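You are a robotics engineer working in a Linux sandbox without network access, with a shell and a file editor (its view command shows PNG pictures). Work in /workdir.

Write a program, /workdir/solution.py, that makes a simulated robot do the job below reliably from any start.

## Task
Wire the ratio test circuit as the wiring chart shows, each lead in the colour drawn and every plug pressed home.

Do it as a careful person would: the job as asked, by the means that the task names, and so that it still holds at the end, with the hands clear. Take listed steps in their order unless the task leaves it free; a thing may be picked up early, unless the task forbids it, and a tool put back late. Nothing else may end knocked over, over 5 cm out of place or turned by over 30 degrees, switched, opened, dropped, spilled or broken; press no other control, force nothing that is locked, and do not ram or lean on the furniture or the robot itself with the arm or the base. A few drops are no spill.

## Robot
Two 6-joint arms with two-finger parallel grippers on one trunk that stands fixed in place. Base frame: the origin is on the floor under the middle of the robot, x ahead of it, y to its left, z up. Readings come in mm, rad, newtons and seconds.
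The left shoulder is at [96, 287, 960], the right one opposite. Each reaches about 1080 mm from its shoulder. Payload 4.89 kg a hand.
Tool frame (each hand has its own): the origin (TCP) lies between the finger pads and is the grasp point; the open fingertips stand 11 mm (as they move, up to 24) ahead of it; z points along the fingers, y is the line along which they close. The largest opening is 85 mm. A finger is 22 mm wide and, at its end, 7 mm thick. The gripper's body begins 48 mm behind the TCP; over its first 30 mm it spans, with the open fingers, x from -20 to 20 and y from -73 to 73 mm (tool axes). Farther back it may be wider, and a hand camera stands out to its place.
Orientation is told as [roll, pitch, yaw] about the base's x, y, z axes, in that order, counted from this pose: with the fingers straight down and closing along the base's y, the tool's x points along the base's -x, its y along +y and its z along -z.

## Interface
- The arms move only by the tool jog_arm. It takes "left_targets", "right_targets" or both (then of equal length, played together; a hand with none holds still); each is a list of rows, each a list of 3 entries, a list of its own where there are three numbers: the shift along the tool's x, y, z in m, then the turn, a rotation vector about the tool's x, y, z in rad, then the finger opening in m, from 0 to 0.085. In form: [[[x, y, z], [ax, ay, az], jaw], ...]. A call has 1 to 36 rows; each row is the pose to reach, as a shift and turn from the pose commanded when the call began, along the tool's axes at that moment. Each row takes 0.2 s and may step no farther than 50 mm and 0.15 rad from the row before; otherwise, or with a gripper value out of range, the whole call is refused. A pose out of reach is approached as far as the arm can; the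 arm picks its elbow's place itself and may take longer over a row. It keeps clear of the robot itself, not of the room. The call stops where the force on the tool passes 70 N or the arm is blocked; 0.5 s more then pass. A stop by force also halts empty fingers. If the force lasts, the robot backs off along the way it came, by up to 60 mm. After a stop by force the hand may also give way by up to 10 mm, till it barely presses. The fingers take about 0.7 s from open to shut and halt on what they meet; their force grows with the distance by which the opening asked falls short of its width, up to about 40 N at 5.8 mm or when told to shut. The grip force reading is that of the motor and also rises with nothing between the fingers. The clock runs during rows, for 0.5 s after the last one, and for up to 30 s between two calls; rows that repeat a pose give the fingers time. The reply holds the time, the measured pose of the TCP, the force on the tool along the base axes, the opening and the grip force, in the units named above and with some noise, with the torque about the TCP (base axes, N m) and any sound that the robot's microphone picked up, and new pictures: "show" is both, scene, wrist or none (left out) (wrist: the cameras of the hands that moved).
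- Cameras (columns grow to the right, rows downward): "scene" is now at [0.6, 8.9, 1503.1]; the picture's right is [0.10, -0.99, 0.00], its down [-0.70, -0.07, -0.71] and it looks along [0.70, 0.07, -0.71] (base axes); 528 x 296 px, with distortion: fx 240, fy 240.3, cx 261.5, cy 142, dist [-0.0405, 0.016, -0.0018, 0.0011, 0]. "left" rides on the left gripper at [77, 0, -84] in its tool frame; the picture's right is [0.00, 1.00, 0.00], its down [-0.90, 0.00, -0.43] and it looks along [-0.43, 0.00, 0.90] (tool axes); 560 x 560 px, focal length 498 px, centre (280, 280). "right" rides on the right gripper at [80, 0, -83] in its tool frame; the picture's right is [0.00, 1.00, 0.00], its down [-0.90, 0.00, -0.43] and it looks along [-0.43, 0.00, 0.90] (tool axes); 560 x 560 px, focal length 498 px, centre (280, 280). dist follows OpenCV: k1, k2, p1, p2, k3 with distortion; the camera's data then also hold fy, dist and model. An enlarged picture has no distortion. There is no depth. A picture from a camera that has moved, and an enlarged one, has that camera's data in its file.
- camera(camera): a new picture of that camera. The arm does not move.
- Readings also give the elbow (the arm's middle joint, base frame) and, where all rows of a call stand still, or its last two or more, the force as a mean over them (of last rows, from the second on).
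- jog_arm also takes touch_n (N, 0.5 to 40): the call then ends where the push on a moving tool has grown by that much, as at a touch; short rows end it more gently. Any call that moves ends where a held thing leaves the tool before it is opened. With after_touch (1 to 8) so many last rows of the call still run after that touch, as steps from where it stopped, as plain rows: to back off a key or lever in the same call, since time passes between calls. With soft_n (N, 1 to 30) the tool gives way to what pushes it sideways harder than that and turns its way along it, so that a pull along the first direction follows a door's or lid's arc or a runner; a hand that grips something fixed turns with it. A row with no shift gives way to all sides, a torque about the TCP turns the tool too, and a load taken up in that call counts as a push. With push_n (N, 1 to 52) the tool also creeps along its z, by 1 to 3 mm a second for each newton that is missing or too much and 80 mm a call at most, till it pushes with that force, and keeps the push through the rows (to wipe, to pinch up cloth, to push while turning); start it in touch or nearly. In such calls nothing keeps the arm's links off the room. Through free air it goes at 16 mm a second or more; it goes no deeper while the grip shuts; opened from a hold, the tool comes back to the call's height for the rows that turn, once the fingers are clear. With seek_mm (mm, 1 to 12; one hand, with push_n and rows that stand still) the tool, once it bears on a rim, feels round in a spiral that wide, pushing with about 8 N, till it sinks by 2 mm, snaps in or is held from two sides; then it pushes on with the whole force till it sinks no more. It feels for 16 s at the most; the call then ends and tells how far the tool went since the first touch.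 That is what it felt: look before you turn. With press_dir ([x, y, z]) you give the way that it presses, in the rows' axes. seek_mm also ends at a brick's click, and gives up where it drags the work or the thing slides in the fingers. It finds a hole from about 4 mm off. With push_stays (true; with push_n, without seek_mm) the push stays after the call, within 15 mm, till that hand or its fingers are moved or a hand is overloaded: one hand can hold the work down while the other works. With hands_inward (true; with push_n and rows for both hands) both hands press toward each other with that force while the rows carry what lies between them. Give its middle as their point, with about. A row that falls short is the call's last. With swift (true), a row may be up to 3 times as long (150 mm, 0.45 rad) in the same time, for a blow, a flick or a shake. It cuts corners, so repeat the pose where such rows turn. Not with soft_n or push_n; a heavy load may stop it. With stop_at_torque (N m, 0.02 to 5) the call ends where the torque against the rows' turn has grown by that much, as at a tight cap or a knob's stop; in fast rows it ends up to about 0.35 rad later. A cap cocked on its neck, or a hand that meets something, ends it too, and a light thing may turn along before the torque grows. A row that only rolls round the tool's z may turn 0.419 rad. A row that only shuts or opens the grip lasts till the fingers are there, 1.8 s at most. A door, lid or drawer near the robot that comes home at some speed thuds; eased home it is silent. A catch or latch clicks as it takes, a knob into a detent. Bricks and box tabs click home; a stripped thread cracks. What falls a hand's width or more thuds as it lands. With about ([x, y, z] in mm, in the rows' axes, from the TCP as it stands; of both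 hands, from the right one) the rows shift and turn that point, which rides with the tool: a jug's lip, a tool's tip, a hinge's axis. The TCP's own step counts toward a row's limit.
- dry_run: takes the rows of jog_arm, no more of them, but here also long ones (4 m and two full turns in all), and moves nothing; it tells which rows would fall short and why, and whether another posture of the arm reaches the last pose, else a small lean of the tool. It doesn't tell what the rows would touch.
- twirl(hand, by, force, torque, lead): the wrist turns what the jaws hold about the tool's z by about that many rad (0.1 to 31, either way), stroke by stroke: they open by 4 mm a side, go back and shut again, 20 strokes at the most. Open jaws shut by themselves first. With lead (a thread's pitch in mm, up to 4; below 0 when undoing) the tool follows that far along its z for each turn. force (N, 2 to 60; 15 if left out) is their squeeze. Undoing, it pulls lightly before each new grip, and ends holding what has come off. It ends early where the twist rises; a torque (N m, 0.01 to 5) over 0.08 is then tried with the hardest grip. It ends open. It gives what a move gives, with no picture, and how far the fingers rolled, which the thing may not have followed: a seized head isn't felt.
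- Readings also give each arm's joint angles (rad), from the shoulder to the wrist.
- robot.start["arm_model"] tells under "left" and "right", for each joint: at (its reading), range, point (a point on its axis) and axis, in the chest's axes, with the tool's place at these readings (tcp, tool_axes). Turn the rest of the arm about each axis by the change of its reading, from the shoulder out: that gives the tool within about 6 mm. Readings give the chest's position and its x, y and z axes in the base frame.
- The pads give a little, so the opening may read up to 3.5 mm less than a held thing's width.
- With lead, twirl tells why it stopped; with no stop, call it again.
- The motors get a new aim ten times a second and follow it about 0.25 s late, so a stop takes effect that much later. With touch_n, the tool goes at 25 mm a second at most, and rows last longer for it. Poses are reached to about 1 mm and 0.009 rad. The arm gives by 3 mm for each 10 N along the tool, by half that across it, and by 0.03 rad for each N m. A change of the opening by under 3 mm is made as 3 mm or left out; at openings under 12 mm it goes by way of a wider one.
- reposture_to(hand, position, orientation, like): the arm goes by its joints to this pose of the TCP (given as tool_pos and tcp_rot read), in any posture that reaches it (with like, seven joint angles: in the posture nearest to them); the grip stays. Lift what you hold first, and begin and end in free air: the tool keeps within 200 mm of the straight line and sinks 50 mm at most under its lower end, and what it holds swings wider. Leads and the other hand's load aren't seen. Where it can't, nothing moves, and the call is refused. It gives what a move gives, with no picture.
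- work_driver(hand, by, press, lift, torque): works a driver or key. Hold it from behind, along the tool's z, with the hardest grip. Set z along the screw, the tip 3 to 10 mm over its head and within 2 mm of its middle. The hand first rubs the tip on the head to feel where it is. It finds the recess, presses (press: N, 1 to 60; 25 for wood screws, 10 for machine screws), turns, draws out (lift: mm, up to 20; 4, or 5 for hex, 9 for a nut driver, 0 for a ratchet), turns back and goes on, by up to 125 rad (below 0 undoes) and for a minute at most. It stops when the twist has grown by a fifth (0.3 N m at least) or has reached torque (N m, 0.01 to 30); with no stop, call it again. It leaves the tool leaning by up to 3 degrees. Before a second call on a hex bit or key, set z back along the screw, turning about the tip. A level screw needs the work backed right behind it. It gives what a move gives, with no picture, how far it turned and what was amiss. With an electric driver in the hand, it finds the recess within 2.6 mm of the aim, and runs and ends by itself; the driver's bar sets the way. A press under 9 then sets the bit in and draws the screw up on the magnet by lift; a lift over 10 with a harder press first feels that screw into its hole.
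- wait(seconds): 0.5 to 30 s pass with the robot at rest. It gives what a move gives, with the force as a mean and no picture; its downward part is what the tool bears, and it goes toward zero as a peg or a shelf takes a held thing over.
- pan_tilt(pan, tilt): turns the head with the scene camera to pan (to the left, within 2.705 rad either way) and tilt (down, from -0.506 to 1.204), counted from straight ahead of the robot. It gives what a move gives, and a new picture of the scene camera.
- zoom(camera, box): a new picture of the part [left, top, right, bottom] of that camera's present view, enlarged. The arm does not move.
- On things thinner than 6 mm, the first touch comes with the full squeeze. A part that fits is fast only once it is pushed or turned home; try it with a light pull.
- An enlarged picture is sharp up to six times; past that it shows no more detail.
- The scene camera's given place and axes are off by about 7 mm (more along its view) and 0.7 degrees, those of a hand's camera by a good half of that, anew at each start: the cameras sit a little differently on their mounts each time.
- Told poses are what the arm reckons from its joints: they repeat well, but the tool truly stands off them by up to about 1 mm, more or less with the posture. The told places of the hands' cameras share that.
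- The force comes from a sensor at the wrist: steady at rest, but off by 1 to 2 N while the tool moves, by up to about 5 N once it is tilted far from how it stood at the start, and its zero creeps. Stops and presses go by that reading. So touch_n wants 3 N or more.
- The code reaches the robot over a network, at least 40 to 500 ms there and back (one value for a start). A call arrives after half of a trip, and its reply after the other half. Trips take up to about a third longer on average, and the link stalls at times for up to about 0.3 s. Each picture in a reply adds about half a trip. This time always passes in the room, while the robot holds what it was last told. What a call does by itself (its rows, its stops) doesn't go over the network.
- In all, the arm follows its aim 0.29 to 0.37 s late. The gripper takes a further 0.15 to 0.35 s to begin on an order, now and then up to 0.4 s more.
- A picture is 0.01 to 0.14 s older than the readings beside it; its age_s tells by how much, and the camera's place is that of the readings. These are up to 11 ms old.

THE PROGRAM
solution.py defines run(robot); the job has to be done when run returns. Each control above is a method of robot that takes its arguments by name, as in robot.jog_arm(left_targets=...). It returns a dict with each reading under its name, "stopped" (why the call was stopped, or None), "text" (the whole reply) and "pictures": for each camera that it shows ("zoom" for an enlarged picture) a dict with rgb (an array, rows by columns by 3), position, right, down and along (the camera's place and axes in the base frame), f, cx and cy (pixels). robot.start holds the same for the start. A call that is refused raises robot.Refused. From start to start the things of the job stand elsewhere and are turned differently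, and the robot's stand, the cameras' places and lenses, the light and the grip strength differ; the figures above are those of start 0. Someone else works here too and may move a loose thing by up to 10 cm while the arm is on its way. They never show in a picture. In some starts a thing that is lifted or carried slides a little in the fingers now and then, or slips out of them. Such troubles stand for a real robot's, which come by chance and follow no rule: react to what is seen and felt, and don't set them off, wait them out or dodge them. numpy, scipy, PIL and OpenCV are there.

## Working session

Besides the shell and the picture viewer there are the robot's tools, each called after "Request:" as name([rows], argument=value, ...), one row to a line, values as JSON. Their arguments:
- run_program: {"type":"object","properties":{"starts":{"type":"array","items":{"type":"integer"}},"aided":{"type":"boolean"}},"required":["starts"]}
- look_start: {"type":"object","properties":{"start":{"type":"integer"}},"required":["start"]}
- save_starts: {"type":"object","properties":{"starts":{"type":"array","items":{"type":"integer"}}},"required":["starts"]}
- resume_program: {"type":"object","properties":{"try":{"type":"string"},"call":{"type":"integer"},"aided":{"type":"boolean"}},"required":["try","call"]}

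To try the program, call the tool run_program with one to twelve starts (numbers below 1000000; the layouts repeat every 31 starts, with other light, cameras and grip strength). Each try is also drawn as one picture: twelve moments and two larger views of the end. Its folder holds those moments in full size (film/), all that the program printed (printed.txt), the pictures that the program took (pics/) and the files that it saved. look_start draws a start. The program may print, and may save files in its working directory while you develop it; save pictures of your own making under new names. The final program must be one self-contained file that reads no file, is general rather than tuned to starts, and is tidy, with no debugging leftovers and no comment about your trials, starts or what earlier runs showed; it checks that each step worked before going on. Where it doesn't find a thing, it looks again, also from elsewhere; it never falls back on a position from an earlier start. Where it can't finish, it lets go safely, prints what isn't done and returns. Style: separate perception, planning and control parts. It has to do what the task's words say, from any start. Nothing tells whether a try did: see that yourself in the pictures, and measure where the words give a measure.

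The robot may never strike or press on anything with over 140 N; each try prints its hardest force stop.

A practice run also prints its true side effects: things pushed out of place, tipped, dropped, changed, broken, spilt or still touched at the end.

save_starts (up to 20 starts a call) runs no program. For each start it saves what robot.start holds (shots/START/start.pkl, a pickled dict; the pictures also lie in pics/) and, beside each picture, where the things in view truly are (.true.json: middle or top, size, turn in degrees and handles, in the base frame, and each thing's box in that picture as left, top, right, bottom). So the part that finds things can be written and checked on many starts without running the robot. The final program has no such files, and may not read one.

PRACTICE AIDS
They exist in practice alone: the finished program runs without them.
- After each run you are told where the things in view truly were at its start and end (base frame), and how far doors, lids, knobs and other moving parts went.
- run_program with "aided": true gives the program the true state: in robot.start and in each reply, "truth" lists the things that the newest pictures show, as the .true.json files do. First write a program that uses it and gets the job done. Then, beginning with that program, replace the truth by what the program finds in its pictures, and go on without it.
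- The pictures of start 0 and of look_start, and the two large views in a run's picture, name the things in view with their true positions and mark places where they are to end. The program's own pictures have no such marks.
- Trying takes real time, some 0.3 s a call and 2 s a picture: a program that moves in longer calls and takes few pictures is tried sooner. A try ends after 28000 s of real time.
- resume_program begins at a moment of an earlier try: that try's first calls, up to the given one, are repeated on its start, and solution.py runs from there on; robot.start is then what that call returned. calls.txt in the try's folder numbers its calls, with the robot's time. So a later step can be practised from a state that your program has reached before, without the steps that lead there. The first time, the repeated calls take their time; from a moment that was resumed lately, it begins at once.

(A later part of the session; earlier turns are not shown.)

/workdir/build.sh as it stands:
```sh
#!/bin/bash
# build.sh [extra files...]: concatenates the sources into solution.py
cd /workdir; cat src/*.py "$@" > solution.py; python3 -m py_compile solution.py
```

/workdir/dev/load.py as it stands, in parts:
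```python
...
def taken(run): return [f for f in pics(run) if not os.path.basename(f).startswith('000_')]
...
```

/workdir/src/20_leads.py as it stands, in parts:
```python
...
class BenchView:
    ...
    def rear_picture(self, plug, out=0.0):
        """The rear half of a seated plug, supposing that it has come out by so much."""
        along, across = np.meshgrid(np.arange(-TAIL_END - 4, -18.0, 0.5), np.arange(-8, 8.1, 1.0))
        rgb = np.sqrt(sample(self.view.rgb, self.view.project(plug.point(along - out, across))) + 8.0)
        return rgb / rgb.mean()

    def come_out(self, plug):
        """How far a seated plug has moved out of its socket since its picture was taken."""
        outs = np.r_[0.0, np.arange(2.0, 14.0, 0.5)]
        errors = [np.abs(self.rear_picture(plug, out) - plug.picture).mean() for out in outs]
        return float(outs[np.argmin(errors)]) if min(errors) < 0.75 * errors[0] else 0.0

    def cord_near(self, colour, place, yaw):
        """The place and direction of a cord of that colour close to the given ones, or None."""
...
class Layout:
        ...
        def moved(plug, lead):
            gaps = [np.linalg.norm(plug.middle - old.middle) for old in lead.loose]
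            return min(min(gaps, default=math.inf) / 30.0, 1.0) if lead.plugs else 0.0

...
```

```bash
cd /workdir; cat runs/019_start27/printed.txt | tail -20; cat src/40_plan.py
```

```text
red plug: seated in socket 1
red plug: seated in socket 5
blue plug: seated in socket 6
blue plug: seated in socket 2
blue plug: seated in socket 7
blue plug: seated in socket 3
blue plug: the fingers did not get down beside it
blue plug: the fingers did not get down beside it
blue plug: the fingers did not get down beside it
blue plug: the fingers did not get down beside it
yellow plug: seated in socket 15
yellow plug: seated in socket 13
red plug: seated in socket 14
red plug: seated in socket 10
green plug: seated in socket 16
green plug: seated in socket 9
yellow plug: seated in socket 8
yellow plug: seated in socket 12
black plug: seated in socket 4
black plug: seated in socket 11
# ======================================================================================
# Planning: what to do next
# ======================================================================================

@dataclass
class Step:
    """One plug to be seated in a socket, or else moved by a shift and a turn of the hand."""
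    lead: Lead
    plug: Plug
    hand: str
    grasp: Grasp
    cost: float
    socket: int = None
    shift: np.ndarray = None
    twist: float = 0.0


@dataclass
class Insertion:
    """A socket, the way into it and the hold on the plug that is to go in."""
    place: np.ndarray
    yaw: float
    hold: Hold = field(default_factory=lambda: Hold(np.array([-17.7, 0.0, 23.6]), PLUG_TILT))

    def pose(self, depth):
        """The hand's pose that has the pin this deep in the socket."""
        tip = self.hold.place + PIN_LENGTH * Pose(self.place, 0.0, self.hold.tilt).axes[0]
        pose = Pose(self.place, self.yaw, max(self.hold.tilt, PLUG_TILT - 3 * DEG))
        return pose.placing(tip, self.place + depth * heading(self.yaw))

    def depth(self, pose):
        return (pose.pos - self.pose(0.0).pos) @ heading(self.yaw)


def seating_pose(place, yaw):
    """The hand's pose that holds a plug with its front face at a place in the usual way."""
    return Insertion(place, yaw).pose(PIN_LENGTH)


class Planner:
    """Chooses the next step from the latest layout. It takes the leads in the order in which the wired
    ones are least in the way of the rest; a plug that can't be taken as it lies is moved to a free place."""
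    ROUND = 12                      # tries at a lead, ever bolder, before the others have their turn

    def __init__(self, layout, instruments):
        self.layout, self.instruments = layout, instruments
        self.sockets = all_sockets(instruments)
        self.attempts = []          # parts and places of the grasps since a plug was last seated
        self.stuck = 0              # looks in a row after which no step was found
        self.depth = 200.0          # how far from the panels the bench is known to reach

    def gap(self, points):
        return panel_gap(self.instruments, points)

    def astray(self, points):
        """How far places lie outside the part of the bench where things are set down."""
        y, (left, right) = points[..., 1], self.sockets[[0, -1], 1]
        return np.max([0 * y, self.gap(points) - self.depth, y - left - 90, right - 90 - y], 0)

    def grasps(self, view, lead, plug):
        boldness = self.stuck + 4 * (lead.tries % self.ROUND) // self.ROUND
        return GraspPlanner(view, plug, self.layout.plugs, self.instruments, self.attempts, boldness)

    def cord_length(self, colour):
        spans = [np.linalg.norm(np.subtract(*self.sockets[list(wire.sockets)]))
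                 for wire in self.layout.wires if wire.colour == colour]
        return self.layout.lengths.get(colour, max(spans) + 120.0)

    def wire_for(self, lead):
        """The wire of the chart that a lead is to be. Leads not yet begun share the open ones by nearness."""
        if lead.wire is not None:
            return lead.wire
        kin = [other for other in self.layout.leads if other.colour == lead.colour]
        fresh = [other for other in kin if other.wire is None]
        wires = [wire for wire in self.layout.wires
                 if wire.colour == lead.colour and all(wire is not other.wire for other in kin)]
        order = min(itertools.permutations(wires), key=lambda order: sum(
            (self.sockets[list(wire.sockets), 1].mean() - plug.point(-110.0)[1]) ** 2
            for wire, other in zip(order, fresh) for plug in other.plugs))
        return order[fresh.index(lead)]

    def free_sockets(self, lead):
        return [k for k in self.wire_for(lead).sockets if k not in [plug.socket for plug in lead.seated]]

    def hands_for(self, socket):
        pose = seating_pose(self.sockets[socket], 0.0)
        return [hand for hand in HANDS if reaches(hand, pose) and reaches(hand, pose.shifted(UP * 40))]

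    def next_step(self):
        layout = self.layout
        if not layout.seated and not any(lead.tries for lead in layout.leads):
            self.depth = max([self.depth] + [self.gap(plug.middle) - 15 for plug in layout.plugs])
        for lead in layout.leads:
            for plug in lead.seated:
                if plug.proud and lead.tries < 4:
                    grasp = Grasp(seating_pose(plug.place, plug.yaw), 23.0, 0.0, "body", plug.middle)
                    hand = max(self.hands_for(plug.socket), key=lambda hand: SIDE[hand] * plug.place[1])
                    return Step(lead, plug, hand, grasp, 0.0, plug.socket)
        leads = [lead for lead in layout.leads if lead.plugs and len(lead.seated) < 2]
        handicaps = {lead: regret - 12.0 * len(lead.seated) + 60.0 * (lead.tries // self.ROUND)
                     for lead, regret in zip(leads, self.regrets(leads))}
        best, least = None, math.inf
        for lead in sorted(leads, key=handicaps.get):
            step = self.step_for(lead) if handicaps[lead] < least else None
            if step and handicaps[lead] + 0.3 * step.cost < least:
                best, least = step, handicaps[lead] + 0.3 * step.cost
        return best

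    def step_for(self, lead):
        steps = self.seatings(lead)
        if min((step.grasp.cost for step in steps), default=math.inf) >= 8:
            steps += [step for plug in lead.loose for step in self.shiftings(lead, plug, self.cord_of(lead, plug))]
        if not steps and len(lead.plugs) == 1:
            guess = self.layout.lost_plug(lead, self.cord_length(lead.colour))
            steps = self.shiftings(lead, *guess) if guess else []
        return min(steps, key=lambda step: step.cost, default=None)

    def seatings(self, lead):
        steps, wired = [], [other.wire for other in self.layout.leads if len(other.seated) == 2]
        for plug in lead.loose:
            planner = self.grasps(best_view(self.layout.views, plug.middle), lead, plug)
            grasp_by = functools.cache(planner.for_seating)
            for socket in self.free_sockets(lead):
                later, places = self.outlook(lead, plug, socket)
                later += sum(self.hindrance(wire, places[2]) for wire in wired)
                for hand in self.hands_for(socket):
                    grasp = grasp_by(hand)
                    if grasp:
                        across = max(0.0, -SIDE[hand] * (self.sockets[socket, 1] + plug.place[1]))
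                        steps.append(Step(lead, plug, hand, grasp, grasp.cost + 0.005 * across + later, socket))
        return steps

    def barred(self, socket, places):
        """How far (0 to 1) a plug in that socket keeps the fingers from places on the bench."""
        aside = np.abs(places[..., 1] - self.sockets[socket, 1])
        return np.clip((80 - aside) / 25, 0, 1) * np.clip((110 - self.gap(places)) / 50, 0, 1)

    def hindrance(self, wire, places):
        """What it costs to take plugs at places once a wire is made. Its cord lies in a V,
        with a curl at the point that pins catch in."""
        a, b = self.sockets[list(wire.sockets), 1]
        half, aside, gap = abs(a - b) / 2, np.abs(places[..., 1] - (a + b) / 2), self.gap(places)
        point = TAIL_END + 0.8 * math.sqrt(max(self.cord_length(wire.colour) ** 2 / 4 - half ** 2, 0))
        outside = np.hypot(np.maximum(gap - np.interp(aside, (0, half), (point, 70)), 0), np.maximum(aside - half, 0))
        curl = np.clip(1.5 - np.hypot(aside, gap - point + 15) / 40, 0, 1)
        barred = sum(self.barred(socket, places) for socket in wire.sockets)
        return 5.0 * np.clip(1 - outside / 40, 0, 1) + 5.0 * curl + 8.0 * barred

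    def outlook(self, lead, plug, socket):
        """What it costs later to seat this plug in this socket now, and the places that must be free for it: its
        own, its twin's, and the one where the twin comes to lie. The cord is springy and keeps its U shape."""
        twin, place = lead.twin(plug), self.sockets[socket]
        if lead.seated or twin is None:
            return 0.0, np.array([plug.middle] * 3)
        way = math.copysign(1.0, twin.yaw)
        ahead = way * (place[1] - plug.place[1])
        nearer = np.interp(ahead, (-100, -30, 150), (0, 70, 55))
        nearer *= 1.0 if plug.place[0] < twin.place[0] else -0.7 * (ahead > 0)
        gap = max(self.gap(twin.middle) - nearer, np.interp(ahead, (-100, -50), (70, 35)))
        aside = np.interp(ahead, (-400, -130, 0, 60, 150, 250), (300, 80, 50, -60, -140, -170))
        after = np.array([place[0] - gap, place[1] + way * aside, twin.place[2]])
        cost = 8.0 * self.barred(socket, after) + 0.1 * self.astray(after) + 0.01 * np.linalg.norm(after - twin.middle)
        return cost, np.array([plug.middle, twin.middle, after])

    def regrets(self, leads):
        """For each lead, how much more the rest of the job costs if it goes first than in the best order."""
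        wires = [*map(self.wire_for, leads), *(lead.wire for lead in self.layout.leads if len(lead.seated) == 2)]
        tables = []                 # for each lead and way to begin it: the cost now, and what each other lead adds
        for lead in leads:
            rows = [np.zeros(len(leads) + 1)] * (not lead.loose)
            for plug, socket in itertools.product(lead.loose, self.free_sockets(lead)):
                cost, places = self.outlook(lead, plug, socket)
                added = [self.hindrance(wire, places) @ (1.0, 0.5, 0.8) for wire in wires]
                rows.append(np.r_[added[:len(leads)], cost + sum(added[len(leads):])
                                  + 0.3 * max(0.0, 60 - self.gap(plug.middle))])
            tables.append(np.array(rows))

        def starting_with(k, done):
            return tables[k][:, [*done, -1]].sum(1).min() + rest(done | {k})

        @functools.cache
        def rest(done):
            return min((starting_with(k, done) for k in range(len(leads)) if k not in done), default=0.0)

        return [starting_with(k, frozenset()) - rest(frozenset()) for k in range(len(leads))]

    def cord_of(self, lead, plug):
        twin = lead.twin(plug)
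        view = best_view(self.layout.views, plug.middle)
        strangers = [other for other in self.layout.plugs if other.colour == lead.colour and other not in lead.plugs]
        ways = view.trace(plug, [twin] if twin else [], self.cord_length(lead.colour), strangers)
        return (ways[twin] if twin and ways[twin][0] < 25 else ways[None])[1]

    def shiftings(self, lead, plug, cord):
        """Ways to move a plug to where it can be taken: by itself, by its cord, or raked away from the panel."""
        view, arcs, seen = best_view(self.layout.views, plug.middle), arc_lengths(cord), plug in lead.plugs
        spots = []
        for k in range(4, len(cord) - 3, 2):
            found = view.cord_near(plug.colour, cord[k], math.atan2(*(cord[k + 2] - cord[k - 2])[1::-1]))
            if found and arcs[k] < self.cord_length(lead.colour) - 120 and self.gap(found[0]) < self.depth + 15:
                spots.append((*found, arcs[k]))
        on_plug = [(plug.point(along), plug.yaw, 0.0) for along in (-16.0, -28.0, -42.0) if seen]
        by_panel = [(place, yaw, arc) for place, yaw, arc in on_plug + spots if arc < 140 and self.gap(place) < 85]
        planner, steps = self.grasps(view, lead, plug), []
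        for hand in HANDS:
            grasps = [planner.for_shifting(hand) if seen else None]
            grasps += itertools.islice(filter(None, (planner.for_cord(hand, *spot) for spot in spots)), 8)
            grasps += [planner.for_raking(hand, *spot) for spot in by_panel]
            steps += [self.shifting(lead, plug, hand, grasp, cord[arcs < grasp.arc + 50]) for grasp in grasps if grasp]
        return list(filter(None, steps))

    def clearance(self, plug, cord):
        """A function that tells how far places are from everything but this plug and stretch of its cord."""
        low = np.r_[self.sockets[:, 0].min() - 360, self.sockets[:, 1].min() - 200]
        high = self.sockets[:, :2].max(0) + (0, 200)
        cell = 2.5
        grid = np.dstack([*np.meshgrid(*(np.arange(a, b, cell) for a, b in zip(low, high)), indexing="ij")])
        points = np.dstack([grid, np.full(grid.shape[:2], bench_height(self.instruments) + 4.0)])
        views = self.layout.views
        nearest = np.argmin([np.abs(points[..., 1] - view.view.pos[1]) for view in views], 0)
        covers = [view.at(sum(view.solid.values()), points) for view in views]
        full = (np.choose(nearest, covers) > 0.5).astype(np.uint8)

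        def draw(line, width, value):
            cells = np.round((line[:, :2] - low) / cell)[:, ::-1].astype(np.int32)
            cv2.polylines(full, [cells], False, value, round(width / cell))

        draw(cord, 10, 0)
        draw(plug.point(np.array([PIN_LENGTH - 6, -TAIL_END])), 22, 0)
        for other in self.layout.plugs:
            if other is not plug:
                draw(other.point(np.array([0, -TAIL_END])), 13 if other.socket is None else 45, 1)
        distances = ndimage.distance_transform_edt(1 - full) * cell
        return lambda places: ndimage.map_coordinates(distances, np.moveaxis((places[..., :2] - low) / cell, -1, 0),
                                                      order=1, mode="nearest")

    def shifting(self, lead, plug, hand, grasp, cord):
        """The best move with this grasp. A plug follows the hand as one piece with it, or
        trails behind it when raked by its cord or pulled by a longer stretch of it."""
        raking, firm = grasp.part == "rake", grasp.part in ("body", "end")
        shifts = np.array([far * heading(way * DEG) for far in (*np.arange(25, 120, 15), 130, 150, 175, 200, 230)
                           for way in ([180] if raking else range(0, 360, 15))])
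        twists = np.zeros(len(shifts))
        if firm:
            shifts, twists = np.tile(shifts, (5, 1)), np.repeat(np.array([0, 40, -40, 80, -80]) * DEG, len(shifts))
        ends = grasp.place + shifts
        inside = (self.gap(ends) < self.depth) & (self.gap(ends) > 50)
        if grasp.arc < (1 if raking else 55):
            offset = (plug.middle - grasp.place)[None, :2]
            middles, yaws = laid_out(offset, ends, twists)[:, 0], plug.yaw + twists
        else:
            inside &= raking | (shifts @ (grasp.place - plug.middle) > 0)
            middles, link = np.tile(plug.middle, (len(ends), 1)), np.linalg.norm(grasp.place - plug.middle) - 15
            for share in np.linspace(0.05, 1, 20):
                away = (middles - grasp.place - share * shifts) * (1, 1, 0)
                middles -= away * np.maximum(1 - link / np.linalg.norm(away, axis=1), 0)[:, None]
            turned = np.minimum(np.linalg.norm(middles - plug.middle, axis=1) / 40, 1)
            yaws = plug.yaw + turned * wrap(np.arctan2(away[:, 1], away[:, 0]) - plug.yaw)
        clearance = self.clearance(plug, cord)
        room = clearance(laid_out(patch((-16, 16), (0, 0), 8), middles, yaws)).min(1)
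        gaps, travel = self.gap(middles), np.linalg.norm(shifts, axis=1)
        costs = (0.9 * np.maximum(22 - room, 0) + 0.12 * np.maximum(40 - room, 0)
                 + 0.4 * np.maximum(12 - clearance(ends), 0)
                 + 0.5 * np.maximum(45 + 30 * np.abs(np.sin(yaws)) - gaps, 0) + 0.03 * np.maximum(100 - gaps, 0)
                 + 0.025 * travel + 1.5 * np.abs(twists) + 4.0 * (np.abs(wrap(yaws)) > 125 * DEG)
                 + 20.0 * (np.linalg.norm(middles - plug.middle, axis=1) < 24))
        costs += 0.1 * self.astray(middles)
        if raking:
            costs += sum(0.2 * np.maximum(10 - clearance(ends - share * shifts), 0) for share in (0.25, 0.5, 0.75))
        inside &= self.astray(middles) <= max(0.0, self.astray(plug.middle) - 50)
        twin = lead.twin(plug)
        if twin is not None:
            spare = self.cord_length(lead.colour) - grasp.arc - np.linalg.norm(ends - twin.tail, axis=1)
            costs += 0.05 * np.maximum(60 - spare, 0)
            if twin.socket is not None:
                inside &= spare > 35
        hands = {h for socket in self.free_sockets(lead) for h in self.hands_for(socket)}
        for k in sorted(np.nonzero(inside)[0], key=lambda k: costs[k])[:150]:
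            pose = moved_pose(grasp, shifts[k], twists[k])
            again = seating_pose(middles[k] + 16 * heading(yaws[k]), yaws[k])
            if (reaches(hand, pose) and abs(reachable_yaw(hand, pose) - reachable_yaw(hand, grasp.pose)) < math.pi
                    and any(reaches(h, again) for h in hands)
                    and clear_of(pose.to_base(hand_points(grasp.opening)), self.instruments, self.layout.seated)):
                doubt = 0.0 if firm else 2.0 + 0.02 * grasp.arc
                across = max(0.0, -SIDE[hand] * grasp.place[1])
                return Step(lead, plug, hand, grasp, 8.0 + grasp.cost + doubt + 0.01 * across + costs[k],
                            None, shifts[k], twists[k])
        return None


def moved_pose(grasp, shift, twist):
    """The hand's pose after a shift of the place that it holds and a turn about the upright there."""
    pose = grasp.pose
    return Pose(grasp.place + shift + turn(2, twist) @ (pose.pos - grasp.place), pose.yaw + twist, pose.tilt, pose.roll)
```

```bash
cd /workdir; python3 - <<'E'
p='src/20_leads.py'; s=open(p).read()
old='''        """How far a seated plug has moved out of its socket since its picture was taken."""
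        outs = np.r_[0.0, np.arange(2.0, 14.0, 0.5)]
        errors = [np.abs(self.rear_picture(plug, out) - plug.picture).mean() for out in outs]
        return float(outs[np.argmin(errors)]) if min(errors) < 0.75 * errors[0] else 0.0
'''
new='''        """How far a seated plug has moved out of its socket since its picture was taken.
        One that has a cord lying across it matches nowhere, which is no sign that it moved."""
        outs = np.r_[0.0, np.arange(2.0, 14.0, 0.5)]
        errors = [np.abs(self.rear_picture(plug, out) - plug.picture).mean() for out in outs]
        return float(outs[np.argmin(errors)]) if min(errors) < min(0.75 * errors[0], 0.07) else 0.0
'''
assert old in s
open(p,'w').write(s.replace(old,new))
E
./build.sh; diff solution.py tmp/solution_11of11.py; cd dev; python3 t26.py | head -15
```

```text
605,606c605
<         """How far a seated plug has moved out of its socket since its picture was taken.
<         One that has a cord lying across it matches nowhere, which is no sign that it moved."""
---
>         """How far a seated plug has moved out of its socket since its picture was taken."""
609c608
<         return float(outs[np.argmin(errors)]) if min(errors) < min(0.75 * errors[0], 0.07) else 0.0
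---
>         return float(outs[np.argmin(errors)]) if min(errors) < 0.75 * errors[0] else 0.0
0 true0 now 0.0 e0 0.014 min 0.014 at 0.0
   shifted 2.5 now 2.5 e0 0.038 min 0.014 at 2.5
   shifted 6 now 6.0 e0 0.072 min 0.015 at 6.0
1 true0 now 0.0 e0 0.014 min 0.014 at 0.0
   shifted 2.5 now 2.5 e0 0.037 min 0.014 at 2.5
   shifted 6 now 6.0 e0 0.062 min 0.014 at 6.0
4 true0 now 0.0 e0 0.042 min 0.042 at 0.0
   shifted 2.5 now 0.0 e0 0.069 min 0.052 at 2.0
   shifted 6 now 5.5 e0 0.102 min 0.065 at 5.5
5 true0 now 0.0 e0 0.135 min 0.083 at 8.0
   shifted 2.5 now 8.5 e0 0.137 min 0.067 at 8.5
   shifted 6 now 8.0 e0 0.144 min 0.048 at 8.0
6 true0 now 0.0 e0 0.036 min 0.036 at 0.0
   shifted 2.5 now 0.0 e0 0.040 min 0.035 at 2.0
   shifted 6 now 5.0 e0 0.058 min 0.037 at 5.0
```

Request:
run_program(starts=[34,35,37,38,40,41])

```text
start 34: the program ran to its end; ended at 908 s after 381 calls; force stops 0; side effects: none; picture: runs/023_start34/film.png
truly, at the start (base frame, mm): red patch lead middle [830.0, 346.0, 743.0]; red test plug middle [824.0, 224.0, 746.0], turned 162.0 degrees; red test plug middle [782.0, 237.0, 746.0], turned 162.0 degrees; black patch lead middle [551.0, 206.0, 707.0]; black test plug middle [645.0, 78.0, 747.0], turned -146.0 degrees; black test plug middle [607.0, 57.0, 747.0], turned -155.0 degrees; red patch lead middle [673.0, -280.0, 744.0]; red test plug middle [687.0, -158.0, 747.0], turned -14.0 degrees; red test plug middle [728.0, -173.0, 746.0], turned -15.0 degrees; blue patch lead middle [775.0, 108.0, 743.0]; blue test plug middle [828.0, -1.0, 746.0], turned -164.0 degrees; blue test plug middle [785.0, -12.0, 746.0], turned -165.0 degrees; blue patch lead middle [660.0, 320.0, 743.0]; blue test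 plug middle [687.0, 202.0, 746.0], turned -178.0 degrees; blue test plug middle [643.0, 200.0, 746.0], turned -178.0 degrees; yellow patch lead middle [788.0, -269.0, 743.0]
truly, at the end (base frame, mm): red patch lead middle [772.0, 317.0, 762.0]; red test plug middle [858.0, 210.0, 780.0], turned -90.0 degrees; red test plug middle [858.0, 420.0, 780.0], turned -90.0 degrees; black patch lead middle [734.0, 109.0, 763.0]; black test plug middle [858.0, -80.0, 780.0], turned 6.0 degrees; black test plug middle [858.0, 300.0, 780.0], turned -90.0 degrees; red patch lead middle [755.0, -100.0, 763.0]; red test plug middle [858.0, 10.0, 780.0], turned -90.0 degrees; blue patch lead middle [786.0, 241.0, 769.0]; blue test plug middle [858.0, 340.0, 780.0], turned -90.0 degrees; blue test plug middle [858.0, 130.0, 780.0], turned -91.0 degrees; blue patch lead middle [775.0, 276.0, 762.0]; blue test plug middle [858.0, 170.0, 780.0], turned -90.0 degrees; blue test plug middle [858.0, 380.0, 780.0], turned -90.0 degrees; yellow patch lead middle [756.0, -226.0, 762.0]; yellow test plug middle [858.0, -290.0, 780.0], turned -90.0 degrees
yellow plug: seated in socket 15
yellow plug: seated in socket 13
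red plug: seated in socket 1
red plug: seated in socket 5
blue plug: seated in socket 2
blue plug: seated in socket 6
blue plug: seated in socket 7
blue plug: seated in socket 3
red plug: seated in socket 14
red plug: seated in socket 10
green plug: seated in socket 9
green plug: seated in socket 16
yellow plug: seated in socket 8
yellow plug: seated in socket 12
black plug: seated in socket 4
black plug: seated in socket 11

start 35: the program ran to its end; ended at 1049 s after 395 calls; force stops 0; side effects: none; picture: runs/023_start35/film.png
truly, at the start (base frame, mm): red patch lead middle [825.0, 418.0, 743.0]; red test plug middle [824.0, 297.0, 746.0], turned 169.0 degrees; red test plug middle [781.0, 306.0, 746.0], turned 169.0 degrees; black patch lead middle [672.0, 329.0, 743.0]; black test plug middle [652.0, 159.0, 746.0], turned 170.0 degrees; black test plug middle [608.0, 171.0, 746.0], turned 165.0 degrees; red patch lead middle [752.0, -187.0, 743.0]; red test plug middle [693.0, -81.0, 746.0], turned 18.0 degrees; red test plug middle [735.0, -67.0, 746.0], turned 18.0 degrees; blue patch lead middle [803.0, 196.0, 743.0]; blue test plug middle [809.0, 75.0, 746.0], turned 172.0 degrees; blue test plug middle [765.0, 81.0, 746.0], turned 172.0 degrees; blue patch lead middle [722.0, 370.0, 745.0]; blue test plug middle [741.0, 253.0, 746.0], turned 177.0 degrees; blue test plug middle [706.0, 250.0, 746.0], turned -178.0 degrees; yellow patch lead middle [828.0, -240.0, 743.0]
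truly, at the end (base frame, mm): red patch lead middle [775.0, 365.0, 761.0]; red test plug middle [858.0, 260.0, 780.0], turned -90.0 degrees; red test plug middle [858.0, 470.0, 780.0], turned -90.0 degrees; black patch lead middle [725.0, 161.0, 757.0]; black test plug middle [858.0, 350.0, 780.0], turned -90.0 degrees; red patch lead middle [761.0, -61.0, 759.0]; red test plug middle [858.0, 60.0, 780.0], turned -90.0 degrees; blue patch lead middle [787.0, 290.0, 769.0]; blue test plug middle [858.0, 390.0, 780.0], turned -90.0 degrees; blue test plug middle [858.0, 180.0, 780.0], turned -90.0 degrees; blue patch lead middle [763.0, 327.0, 759.0]; blue test plug middle [858.0, 430.0, 780.0], turned -90.0 degrees; blue test plug middle [858.0, 220.0, 780.0], turned -90.0 degrees; yellow patch lead middle [757.0, -177.0, 759.0]; yellow test plug middle [858.0, -240.0, 780.0], turned -90.0 degrees; yellow patch lead middle [761.0, 34.0, 760.0]
red plug: seated in socket 1
red plug: seated in socket 5
blue plug: seated in socket 2
blue plug: seated in socket 6
blue plug: seated in socket 7
blue plug: seated in socket 3
yellow plug: seated in socket 15
yellow plug: seated in socket 13
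red plug: seated in socket 14
red plug: seated in socket 10
yellow plug: seated in socket 12
yellow plug: seated in socket 8
black plug: seated in socket 4
black plug: seated in socket 11
green plug: seated in socket 16
green plug: it sits badly in the fingers
green plug: it is laid down again
green plug: seated in socket 9

start 37: the program ran to its end; ended at 935 s after 399 calls; force stops 0; side effects: none; picture: runs/023_start37/film.png
truly, at the start (base frame, mm): red patch lead middle [811.0, 338.0, 743.0]; red test plug middle [823.0, 218.0, 746.0], turned 175.0 degrees; red test plug middle [779.0, 222.0, 746.0], turned 175.0 degrees; black patch lead middle [630.0, 213.0, 743.0]; black test plug middle [663.0, 45.0, 746.0], turned -176.0 degrees; black test plug middle [619.0, 42.0, 746.0], turned -176.0 degrees; red patch lead middle [670.0, -247.0, 743.0]; red test plug middle [643.0, -129.0, 746.0], turned 2.0 degrees; red test plug middle [687.0, -127.0, 746.0], turned 2.0 degrees; blue patch lead middle [779.0, 147.0, 743.0]; blue test plug middle [818.0, 57.0, 746.0], turned -144.0 degrees; blue test plug middle [783.0, 31.0, 746.0], turned -144.0 degrees; blue patch lead middle [693.0, 364.0, 743.0]; blue test plug middle [726.0, 248.0, 746.0], turned -175.0 degrees; blue test plug middle [682.0, 244.0, 746.0], turned -175.0 degrees; yellow patch lead middle [744.0, -245.0, 743.0]
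truly, at the end (base frame, mm): red patch lead middle [778.0, 316.0, 759.0]; red test plug middle [858.0, 210.0, 780.0], turned -90.0 degrees; red test plug middle [858.0, 420.0, 780.0], turned -90.0 degrees; black patch lead middle [751.0, 111.0, 759.0]; black test plug middle [858.0, -80.0, 780.0], turned -90.0 degrees; black test plug middle [856.0, 300.0, 780.0], turned -91.0 degrees; red patch lead middle [755.0, -95.0, 760.0]; red test plug middle [858.0, 10.0, 780.0], turned -90.0 degrees; blue patch lead middle [791.0, 254.0, 772.0]; blue test plug middle [858.0, 340.0, 780.0], turned -90.0 degrees; blue test plug middle [858.0, 130.0, 780.0], turned -90.0 degrees; blue patch lead middle [831.0, 302.0, 770.0]; blue test plug middle [858.0, 170.0, 780.0], turned -90.0 degrees; blue test plug middle [858.0, 380.0, 780.0], turned -90.0 degrees; yellow patch lead middle [756.0, -225.0, 760.0]; yellow test plug middle [858.0, -290.0, 780.0], turned -90.0 degrees
yellow plug: seated in socket 15
yellow plug: seated in socket 13
red plug: seated in socket 1
red plug: seated in socket 5
blue plug: seated in socket 6
blue plug: seated in socket 2
blue plug: seated in socket 7
blue plug: seated in socket 3
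red plug: seated in socket 14
red plug: seated in socket 10
yellow plug: seated in socket 8
yellow plug: seated in socket 12
black plug: seated in socket 4
black plug: seated in socket 11
green plug: seated in socket 16
green plug: seated in socket 9

start 38: the program ran to its end; ended at 1147 s after 515 calls; force stops 0; side effects: none; picture: runs/023_start38/film.png
truly, at the start (base frame, mm): red patch lead middle [809.0, 380.0, 743.0]; red test plug middle [828.0, 260.0, 746.0], turned 178.0 degrees; red test plug middle [784.0, 261.0, 746.0], turned 178.0 degrees; black patch lead middle [592.0, 210.0, 742.0]; black test plug middle [662.0, 54.0, 746.0], turned -163.0 degrees; black test plug middle [620.0, 41.0, 746.0], turned -163.0 degrees; red patch lead middle [764.0, -310.0, 743.0]; red test plug middle [697.0, -208.0, 746.0], turned 23.0 degrees; red test plug middle [738.0, -191.0, 746.0], turned 23.0 degrees; blue patch lead middle [791.0, 110.0, 743.0]; blue test plug middle [828.0, -6.0, 746.0], turned -173.0 degrees; blue test plug middle [784.0, -11.0, 746.0], turned -173.0 degrees; blue patch lead middle [665.0, 356.0, 743.0]; blue test plug middle [732.0, 254.0, 746.0], turned -157.0 degrees; blue test plug middle [691.0, 237.0, 746.0], turned -157.0 degrees; yellow patch lead middle [757.0, -203.0, 745.0]
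truly, at the end (base frame, mm): red patch lead middle [773.0, 316.0, 763.0]; red test plug middle [858.0, 210.0, 780.0], turned -90.0 degrees; red test plug middle [858.0, 420.0, 780.0], turned -90.0 degrees; black patch lead middle [751.0, 111.0, 758.0]; black test plug middle [858.0, 300.0, 780.0], turned -90.0 degrees; red patch lead middle [807.0, -125.0, 773.0]; red test plug middle [858.0, 10.0, 780.0], turned -90.0 degrees; blue patch lead middle [790.0, 241.0, 769.0]; blue test plug middle [858.0, 340.0, 780.0], turned -90.0 degrees; blue test plug middle [858.0, 130.0, 780.0], turned -90.0 degrees; blue patch lead middle [777.0, 279.0, 769.0]; blue test plug middle [858.0, 170.0, 780.0], turned -90.0 degrees; blue test plug middle [858.0, 380.0, 780.0], turned -90.0 degrees; yellow patch lead middle [782.0, -225.0, 766.0]; yellow test plug middle [858.0, -290.0, 780.0], turned -90.0 degrees; yellow patch lead middle [755.0, -16.0, 761.0]
red plug: seated in socket 1
red plug: it slipped out
red plug: seated in socket 5
blue plug: seated in socket 6
blue plug: there is no room for the fingers
blue plug: seated in socket 2
blue plug: seated in socket 7
blue plug: seated in socket 3
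yellow plug: seated in socket 15
yellow plug: seated in socket 13
red plug: seated in socket 10
red plug: seated in socket 14
green plug: seated in socket 16
green plug: seated in socket 9
black plug: seated in socket 4
red plug: pressed home again in socket 1
black plug: pressed home again in socket 4
black plug: seated in socket 11
yellow plug: seated in socket 12
yellow plug: seated in socket 8

start 40: the program ran to its end; ended at 973 s after 418 calls; force stops 0; side effects: none; picture: runs/023_start40/film.png
truly, at the start (base frame, mm): red patch lead middle [803.0, 309.0, 744.0]; red test plug middle [838.0, 193.0, 746.0], turned -173.0 degrees; red test plug middle [795.0, 188.0, 746.0], turned -174.0 degrees; black patch lead middle [606.0, 340.0, 743.0]; black test plug middle [641.0, 172.0, 746.0], turned -175.0 degrees; black test plug middle [597.0, 169.0, 746.0], turned -175.0 degrees; red patch lead middle [671.0, -302.0, 743.0]; red test plug middle [702.0, -184.0, 746.0], turned -25.0 degrees; red test plug middle [741.0, -203.0, 746.0], turned -25.0 degrees; blue patch lead middle [800.0, 62.0, 743.0]; blue test plug middle [809.0, -59.0, 746.0], turned 174.0 degrees; blue test plug middle [766.0, -54.0, 746.0], turned 174.0 degrees; blue patch lead middle [786.0, 415.0, 743.0]; blue test plug middle [753.0, 300.0, 747.0], turned 152.0 degrees; blue test plug middle [711.0, 319.0, 746.0], turned 152.0 degrees; yellow patch lead middle [816.0, -259.0, 743.0]
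truly, at the end (base frame, mm): red patch lead middle [792.0, 319.0, 764.0]; red test plug middle [858.0, 210.0, 780.0], turned -90.0 degrees; red test plug middle [858.0, 420.0, 780.0], turned -89.0 degrees; black patch lead middle [750.0, 111.0, 759.0]; black test plug middle [858.0, 300.0, 780.0], turned -90.0 degrees; red patch lead middle [754.0, -94.0, 763.0]; red test plug middle [858.0, 10.0, 780.0], turned -90.0 degrees; blue patch lead middle [793.0, 242.0, 769.0]; blue test plug middle [858.0, 340.0, 780.0], turned -90.0 degrees; blue test plug middle [858.0, 130.0, 780.0], turned -90.0 degrees; blue patch lead middle [773.0, 297.0, 765.0]; blue test plug middle [858.0, 170.0, 780.0], turned -90.0 degrees; blue test plug middle [858.0, 380.0, 780.0], turned -90.0 degrees; yellow patch lead middle [750.0, -206.0, 773.0]; yellow test plug middle [858.0, -290.0, 780.0], turned -90.0 degrees; yellow patch lead middle [755.0, -14.0, 760.0]
yellow plug: seated in socket 15
yellow plug: seated in socket 13
red plug: seated in socket 1
red plug: seated in socket 5
blue plug: seated in socket 7
blue plug: seated in socket 3
yellow plug: seated in socket 12
yellow plug: seated in socket 8
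black plug: seated in socket 4
black plug: seated in socket 11
blue plug: seated in socket 6
blue plug: seated in socket 2
red plug: seated in socket 10
red plug: it is caught on something
red plug: seated in socket 14
green plug: it sits badly in the fingers
green plug: it is laid down again
green plug: seated in socket 16
green plug: seated in socket 9

start 41: the program ran to its end; ended at 964 s after 415 calls; force stops 0; side effects: none; picture: runs/023_start41/film.png
truly, at the start (base frame, mm): red patch lead middle [811.0, 466.0, 743.0]; red test plug middle [821.0, 345.0, 746.0], turned 174.0 degrees; red test plug middle [777.0, 349.0, 746.0], turned 174.0 degrees; black patch lead middle [621.0, 320.0, 743.0]; black test plug middle [654.0, 152.0, 746.0], turned -176.0 degrees; black test plug middle [610.0, 149.0, 746.0], turned -176.0 degrees; red patch lead middle [781.0, -257.0, 743.0]; red test plug middle [755.0, -138.0, 746.0], turned 2.0 degrees; red test plug middle [799.0, -137.0, 746.0], turned 2.0 degrees; blue patch lead middle [831.0, 149.0, 743.0]; blue test plug middle [822.0, 27.0, 746.0], turned 160.0 degrees; blue test plug middle [780.0, 42.0, 746.0], turned 160.0 degrees; blue patch lead middle [716.0, 487.0, 743.0]; blue test plug middle [741.0, 368.0, 746.0], turned -179.0 degrees; blue test plug middle [697.0, 367.0, 746.0], turned -179.0 degrees; yellow patch lead middle [816.0, -166.0, 744.0]
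truly, at the end (base frame, mm): red patch lead middle [772.0, 416.0, 762.0]; red test plug middle [858.0, 310.0, 780.0], turned -90.0 degrees; red test plug middle [858.0, 520.0, 780.0], turned -90.0 degrees; black patch lead middle [752.0, 213.0, 757.0]; black test plug middle [858.0, 400.0, 780.0], turned -90.0 degrees; red patch lead middle [779.0, -23.0, 770.0]; red test plug middle [858.0, 110.0, 780.0], turned -90.0 degrees; blue patch lead middle [788.0, 341.0, 771.0]; blue test plug middle [858.0, 440.0, 780.0], turned -90.0 degrees; blue test plug middle [858.0, 230.0, 780.0], turned -90.0 degrees; blue patch lead middle [776.0, 376.0, 765.0]; blue test plug middle [858.0, 270.0, 780.0], turned -90.0 degrees; blue test plug middle [858.0, 480.0, 780.0], turned -90.0 degrees; yellow patch lead middle [761.0, -114.0, 773.0]; yellow patch lead middle [803.0, 60.0, 763.0]; yellow test plug middle [858.0, 190.0, 780.0], turned -90.0 degrees
yellow plug: seated in socket 15
yellow plug: seated in socket 13
red plug: seated in socket 1
red plug: seated in socket 5
blue plug: seated in socket 6
blue plug: seated in socket 2
blue plug: seated in socket 7
blue plug: seated in socket 3
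yellow plug: seated in socket 8
yellow plug: seated in socket 12
black plug: seated in socket 4
black plug: seated in socket 11
red plug: seated in socket 10
red plug: seated in socket 14
green plug: seated in socket 16
green plug: seated in socket 9
```

```bash
cd /workdir; cat dev/fin.py; cat dev/rp.py; ls runs/023_start37 runs/023_start37/pics | head -30; ls runs/023_start37/pics | wc -l; sed -n 300,400p runs/023_start37/calls.txt | cut -c1-260
```

```text
"""final survey of runs, both cameras, turned upright"""
from load import *
ims=[]
for run in sys.argv[1:]:
    F=[f for f in pics(run) if 'zoom' not in f][-2:]
    for f in F:
        im=cv2.resize(pic(f)['rgb'][110:350][::-1,::-1],None,fx=1.35,fy=1.35,interpolation=cv2.INTER_CUBIC).copy(); cv2.putText(im,run,(3,im.shape[0]-6),0,0.5,(255,0,255),1); ims.append(im)
save('v.png',tile(ims,2))
"""offline replay of a recorded run's decisions"""
from v import *
from t8 import W, desc
def bench_views(run,count):
    mount,seen,rec=run_data(run); out=[]
    for f,name,kw,rd in count:
        h=kw['camera']; v=View(pic(f),mount[h]); tip=pose_of(rd,h).to_base([11.0,0,finger_length(rd[h+'_opening'])])
        out.append(BenchView(v,seen[h],int(v.project(tip)[1])-8))
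    return out
def instruments_of(run): return [Instrument(*i) for i in pickle.load(open(f'/workdir/runs/{run}/cal.pkl','rb'))['ins']]
def restore(L,S):
    L.leads=[Lead(c,[Plug(c,pl.copy(),yaw,sc,so) for pl,yaw,sc,so in ps],next((x for x in W if x.sockets==w),None)) for c,ps,w in S['leads']]
    for l,t in zip(L.leads,S.get('tries',[])): l.tries=t
    L.lengths=dict(S['lengths']); L.certainty=dict(S['certainty'])
def setup(run,k,redo=False):
    S=states(run)[k]; P=pictures_of(run); L=Layout(W); restore(L,S)
    L.views=bench_views(run,P[S['pic']-S.get('nv',2):S['pic']])
    if redo: L.update(L.views)
    Pn=Planner(L,instruments_of(run)); Pn.attempts=[[f] if isinstance(f[0],str) else f for f in S['failures']]; Pn.depth=S['depth']
    return L,Pn,P
runs/023_start37:
calls.txt
film
film.png
pics
printed.txt
solution.py

runs/023_start37/pics:
000_left.json
000_left.png
000_right.json
000_right.png
000_scene.json
000_scene.png
002_left.json
002_left.png
003_right.json
003_right.png
005_scene.json
005_scene.png
006_zoom.json
006_zoom.png
008_left.json
008_left.png
011_left.json
011_left.png
013_left.json
013_left.png
016_left.json
204
300 676.1 s jog_arm
301 677.7 s jog_arm
302 681.4 s jog_arm
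303 695.8 s jog_arm
304 696.0 s zoom
305 698.4 s jog_arm
306 700.3 s jog_arm
307 702.9 s jog_arm
308 704.3 s jog_arm
309 705.6 s jog_arm
310 707.0 s jog_arm
311 708.6 s jog_arm
312 714.1 s jog_arm
313 716.6 s jog_arm
314 716.8 s camera
315 717.2 s camera
316 720.1 s jog_arm
317 720.2 s camera
318 724.4 s jog_arm
319 726.7 s jog_arm
320 728.7 s jog_arm
321 730.2 s jog_arm
322 733.9 s jog_arm
323 749.2 s jog_arm
324 749.4 s zoom
325 751.8 s jog_arm
326 754.0 s jog_arm
327 756.6 s jog_arm
328 758.0 s jog_arm
329 759.3 s jog_arm
330 760.7 s jog_arm
331 762.1 s jog_arm
332 763.5 s jog_arm
333 765.0 s jog_arm
334 766.6 s jog_arm
335 772.1 s jog_arm
336 775.6 s jog_arm
337 775.7 s camera
338 776.1 s camera
339 779.8 s jog_arm
340 780.0 s camera
341 784.8 s jog_arm
342 787.1 s jog_arm
343 789.1 s jog_arm
344 790.9 s jog_arm
345 794.6 s jog_arm
346 805.5 s jog_arm
347 805.7 s zoom
348 808.1 s jog_arm
349 810.3 s jog_arm
350 812.9 s jog_arm
351 814.3 s jog_arm
352 815.7 s jog_arm
353 817.0 s jog_arm
354 818.6 s jog_arm
355 824.1 s jog_arm
356 826.9 s jog_arm
357 827.0 s camera
358 827.4 s camera
359 830.2 s jog_arm
360 830.3 s camera
361 834.5 s jog_arm
362 836.8 s jog_arm
363 838.8 s jog_arm
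364 840.5 s jog_arm
365 844.2 s jog_arm
366 860.6 s jog_arm
367 860.8 s zoom
368 863.2 s jog_arm
369 865.4 s jog_arm
370 867.8 s jog_arm
371 869.2 s jog_arm
372 870.6 s jog_arm
373 872.1 s jog_arm
374 873.6 s jog_arm
375 879.1 s jog_arm
376 881.8 s jog_arm
377 882.0 s camera
378 882.3 s camera
379 886.2 s jog_arm
380 886.4 s camera
381 891.1 s jog_arm
382 894.3 s jog_arm
383 896.2 s jog_arm
384 898.0 s jog_arm
385 901.7 s jog_arm
386 911.1 s jog_arm
387 911.3 s zoom
388 913.7 s jog_arm
389 915.7 s jog_arm
390 918.0 s jog_arm
391 919.4 s jog_arm
392 920.8 s jog_arm
393 922.2 s jog_arm
394 923.8 s jog_arm
395 929.2 s jog_arm
396 932.0 s jog_arm
397 932.2 s camera
398 932.5 s camera
399 935.0 s jog_arm
```

```bash
cd /workdir; cat src/50_arm.py; cat exp/proud.py exp/rec.py exp/wrap.py
```

```text
# ======================================================================================
# Control: the arms
# ======================================================================================

class Arms:
    """Moves the hands to poses in the base frame and keeps the latest readings."""
    OPEN = 85.0
    MAX_ROWS = 36

    def __init__(self, robot):
        self.robot = robot
        self.readings = dict(robot.start)
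        self.aim = {hand: self.pose(hand) for hand in HANDS}
        self.jaw = {hand: min(self.opening(hand), self.OPEN) for hand in HANDS}
        self.mount = {hand: np.zeros(6) for hand in HANDS}
        self.heard = ""

    def pose(self, hand):
        axes = Rotation.from_euler("xyz", self.readings[hand + "_tcp_rot"]).as_matrix() @ TOOL_DOWN
        pose = Pose.from_axes(self.readings[hand + "_tool_pos"], axes)
        pose.yaw = reachable_yaw(hand, pose)
        return pose

    def force(self, hand):
        return np.array(self.readings[hand + "_contact_force"], float)

    def opening(self, hand):
        return float(self.readings[hand + "_opening"])

    def holds(self, hand):
        return self.jaw[hand] == 0.0 and self.opening(hand) > 1.0

    def _rows(self, hand, path, step):
        """Rows through the poses of a path, as shifts and turns from the present aim."""
        start = last = self.aim[hand]
        rows = []
        for pose in path:
            a = np.r_[last.pos, last.yaw, last.tilt, last.roll]
            b = np.r_[pose.pos, reachable_yaw(hand, pose), pose.tilt, pose.roll]
            n = max(1, math.ceil(np.linalg.norm((b - a)[:3]) / step),
                    math.ceil(np.linalg.norm((b - a)[3:]) / 0.135))
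            for k in range(1, n + 1):
                v = a + (b - a) * k / n
                last = Pose(v[:3], *v[3:])
                rows.append(last)
        return rows or [start]

    def _targets(self, hand, poses):
        start = self.aim[hand]
        return [[((pose.pos - start.pos) @ start.axes / 1000).tolist(),
                 Rotation.from_matrix(start.axes.T @ pose.axes).as_rotvec().tolist(),
                 self.jaw[hand] / 1000] for pose in poses]

    def move_both(self, paths, step=45.0, hold=0, loaded=False, **options):
        """Plays a path for each hand given. Returns why it was stopped, or None.
        Unless the tool is loaded, the known aim is drawn toward the measured pose."""
        rows = {hand: self._rows(hand, path, step) for hand, path in paths.items()}
        count = max(map(len, rows.values())) + hold
        rows = {hand: r + r[-1:] * (count - len(r)) for hand, r in rows.items()}
        self.heard = ""
        for first in range(0, count, self.MAX_ROWS):
            part = {hand: r[first:first + self.MAX_ROWS] for hand, r in rows.items()}
            targets = {hand + "_targets": self._targets(hand, poses) for hand, poses in part.items()}
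            reply = self.robot.jog_arm(**targets, **options)
            self.readings.update(reply)
            self.heard += " ".join(line for line in reply["text"].splitlines() if line.startswith("heard"))
            for hand, poses in part.items():
                self.aim[hand] = self._blend(poses[-1], self.pose(hand), reply["stopped"], loaded)
            if reply["stopped"]:
                return reply["stopped"]
        return None

    @staticmethod
    def _blend(aim, measured, stopped, loaded):
        gap = measured.pos - aim.pos
        turns = wrap(np.array([measured.yaw - aim.yaw, measured.tilt - aim.tilt, measured.roll - aim.roll]))
        if stopped:
            share = 1.0
        elif loaded:
            share = 0.0
        else:
            share = 1.0 if np.linalg.norm(gap) > 2.0 or np.abs(turns).max() > 0.015 else 0.3
        return Pose(aim.pos + share * gap, *(np.array([aim.yaw, aim.tilt, aim.roll]) + share * turns))

    def move(self, hand, *path, jaw=None, **options):
        if jaw is not None:
            self.jaw[hand] = jaw
        return self.move_both({hand: path}, **options)

    def grip(self, hand, jaw, loaded=True):
        """Moves the fingers alone and gives the opening that they reach."""
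        self.move(hand, self.aim[hand], jaw=jaw, hold=1, loaded=loaded)
        return self.opening(hand)

    def view(self, hand, box=None):
        """A picture of a hand's camera, or of a part of its view."""
        if box is None:
            picture = self.robot.camera(camera=hand)["pictures"][hand]
        else:
            picture = self.robot.zoom(camera=hand, box=[int(v) for v in box])["pictures"]["zoom"]
        return View(picture, self.mount[hand])



_co=BenchView.come_out
def _come_out(s,plug):
    r=_co(s,plug)
    if r:
        e=[np.abs(s.rear_picture(plug,o)-plug.picture).mean() for o in (0.0,r)]
        print(f'PROUD seated in {plug.socket} {r} errors {e[0]:.3f} {e[1]:.3f}')
    return r
BenchView.come_out=_come_out

import pickle as _pk, time as _time, traceback as _tb
class _Rec:
    """dev only: logs calls and replies (without pixels)"""
    def __init__(s, robot):
        s.r=robot; s.start=robot.start; s.Refused=robot.Refused; s.log=[('start',{},s._strip(robot.start))]; s.t=0; s.n=0
    def _strip(s,r):
        d={k:v for k,v in r.items() if k!='pictures'}
        d['pictures']={k:{a:b for a,b in v.items() if a!='rgb'} for k,v in (r.get('pictures') or {}).items()}
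        return d
    def __getattr__(s,name):
        f=getattr(s.r,name)
        def g(**kw):
            s.n+=1
            try: r=f(**kw)
            except s.Refused as e:
                s.log.append((name,kw,{'refused':str(e)})); print('REFUSED',name,e); raise
            s.log.append((name,kw,s._strip(r))); s.t=r.get('t',s.t)
            if s.n%20==0: s.save()
            return r
        return g
    def save(s): _pk.dump(s.log,open('rec.pkl','wb'))

import builtins as _bi
_run=run
def _desc(st):
    if st is None: return 'None'
    g=st.grasp
    return f'{st.plug.colour}@{st.plug.middle[:2].round()} {st.hand} '+(f'sock {st.socket}' if st.socket is not None else f'shift {st.shift[:2].round()} tw {st.twist/DEG:.0f}')+f' cost {st.cost:.1f} [{g.part} c{g.cost:.1f} x{st.plug.local(g.place)[0]:.0f} arc{g.arc:.0f} o{g.opening:.0f} t{g.pose.tilt/DEG:.0f} r{g.pose.roll/DEG:.0f} y{g.pose.yaw/DEG:.0f} z{g.pose.pos[2]-740:.0f} sl{np.linalg.norm(g.slide):.0f}]'
def run(robot):
    np.set_printoptions(precision=1,suppress=True,linewidth=200)
    rec=_Rec(robot); log=open('log.txt','w'); states=[]; said=[]
    def npic(): return sum(len(r.get('pictures',{})) for n,k,r in rec.log[1:])
    def L(*a): log.write(f'[{rec.n} t{rec.t:.0f} p{npic()}] '+' '.join(map(str,a))+'\n'); log.flush()
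    def P(*a):
        L('>>',*a)
        if 'seated in' not in a[0]: said.append(' '.join(map(str,a)))
    G=globals(); G['print']=P
    def hook(owner,name,after):
        f=owner[name] if isinstance(owner,dict) else getattr(owner,name)
        def g(*a,**k):
            t=_time.process_time(); r=f(*a,**k); after(r,_time.process_time()-t,*a); return r
        if isinstance(owner,dict): owner[name]=g
        else: setattr(owner,name,g)
    def cal(r,dt,s):
        _pk.dump(dict(mount=s.arms.mount,seen={h:[(i.centre,i.yaw,i.count) for i in s.seen_by[h]] for h in HANDS},ins=[(i.centre,i.yaw,i.count) for i in s.instruments]),open('cal.pkl','wb'))
    def nxt(st,dt,s):
        lay=s.layout
        L('STEP',len(states),_desc(st),f'{dt:.1f}s','try',st and st.lead.tries,'n',len(lay.seated),len(lay.plugs),{k[:3]:round(v) for k,v in lay.certainty.items() if v<80})
        states.append(dict(nv=len(lay.views),n=rec.n,pic=npic(),leads=[(l.colour,[(p.place.copy(),p.yaw,p.score,p.socket) for p in l.plugs],l.wire and l.wire.sockets) for l in lay.leads],
            lengths=dict(lay.lengths),certainty=dict(lay.certainty),failures=list(s.attempts),tries=[l.tries for l in lay.leads],depth=s.depth,
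            step=st and dict(place=st.grasp.place,pose=(st.grasp.pose.pos,st.grasp.pose.yaw,st.grasp.pose.tilt,st.grasp.pose.roll),opening=st.grasp.opening,shift=st.shift,socket=st.socket,hand=st.hand,desc=_desc(st))))
        _pk.dump(states,open('states.pkl','wb'))
    hook(Lookout,'calibrate',cal); hook(Planner,'next_step',nxt)
    hook(Worker,'look_again',lambda r,dt,s,st: L('   again',_desc(st)))
    hook(Arms,'grip',lambda r,dt,s,h,j: L('   grip',j,'->',r) if j==0 else None)
    hook(G,'fit_hold',lambda r,dt,v,p,e,oe: L('   hold',r.place,f'tilt {r.tilt/DEG:.1f} cl {r.clarity:.2f} exp',e.place))
    hook(G,'find_ring',lambda r,dt,v,p,y: L('   ring',None if r is None else r-p))
    hook(Worker,'enter',lambda r,dt,s,h,*a: L('   enter',r,s.arms.force(h)))
    hook(Worker,'press_home',lambda r,dt,s,h,aim,f: L('   home',r,s.arms.force(h),f'{aim.depth(s.arms.pose(h)):.1f}'))
    hook(Arms,'move_both',lambda r,dt,s,paths: L('   STOP',r.replace('the force on the tool changed by as much as was asked','touch').split(';')[0],[(s.pose(h).pos,s.force(h),s.opening(h)) for h in paths]) if r else None)
    try: _run(rec)
    except BaseException:
        L(_tb.format_exc()); said.append(_tb.format_exc()[-300:])
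    finally:
        rec.save(); L('END')
    _bi.print(len(states),'steps',len(said),'remarks;',said[-2:])
```

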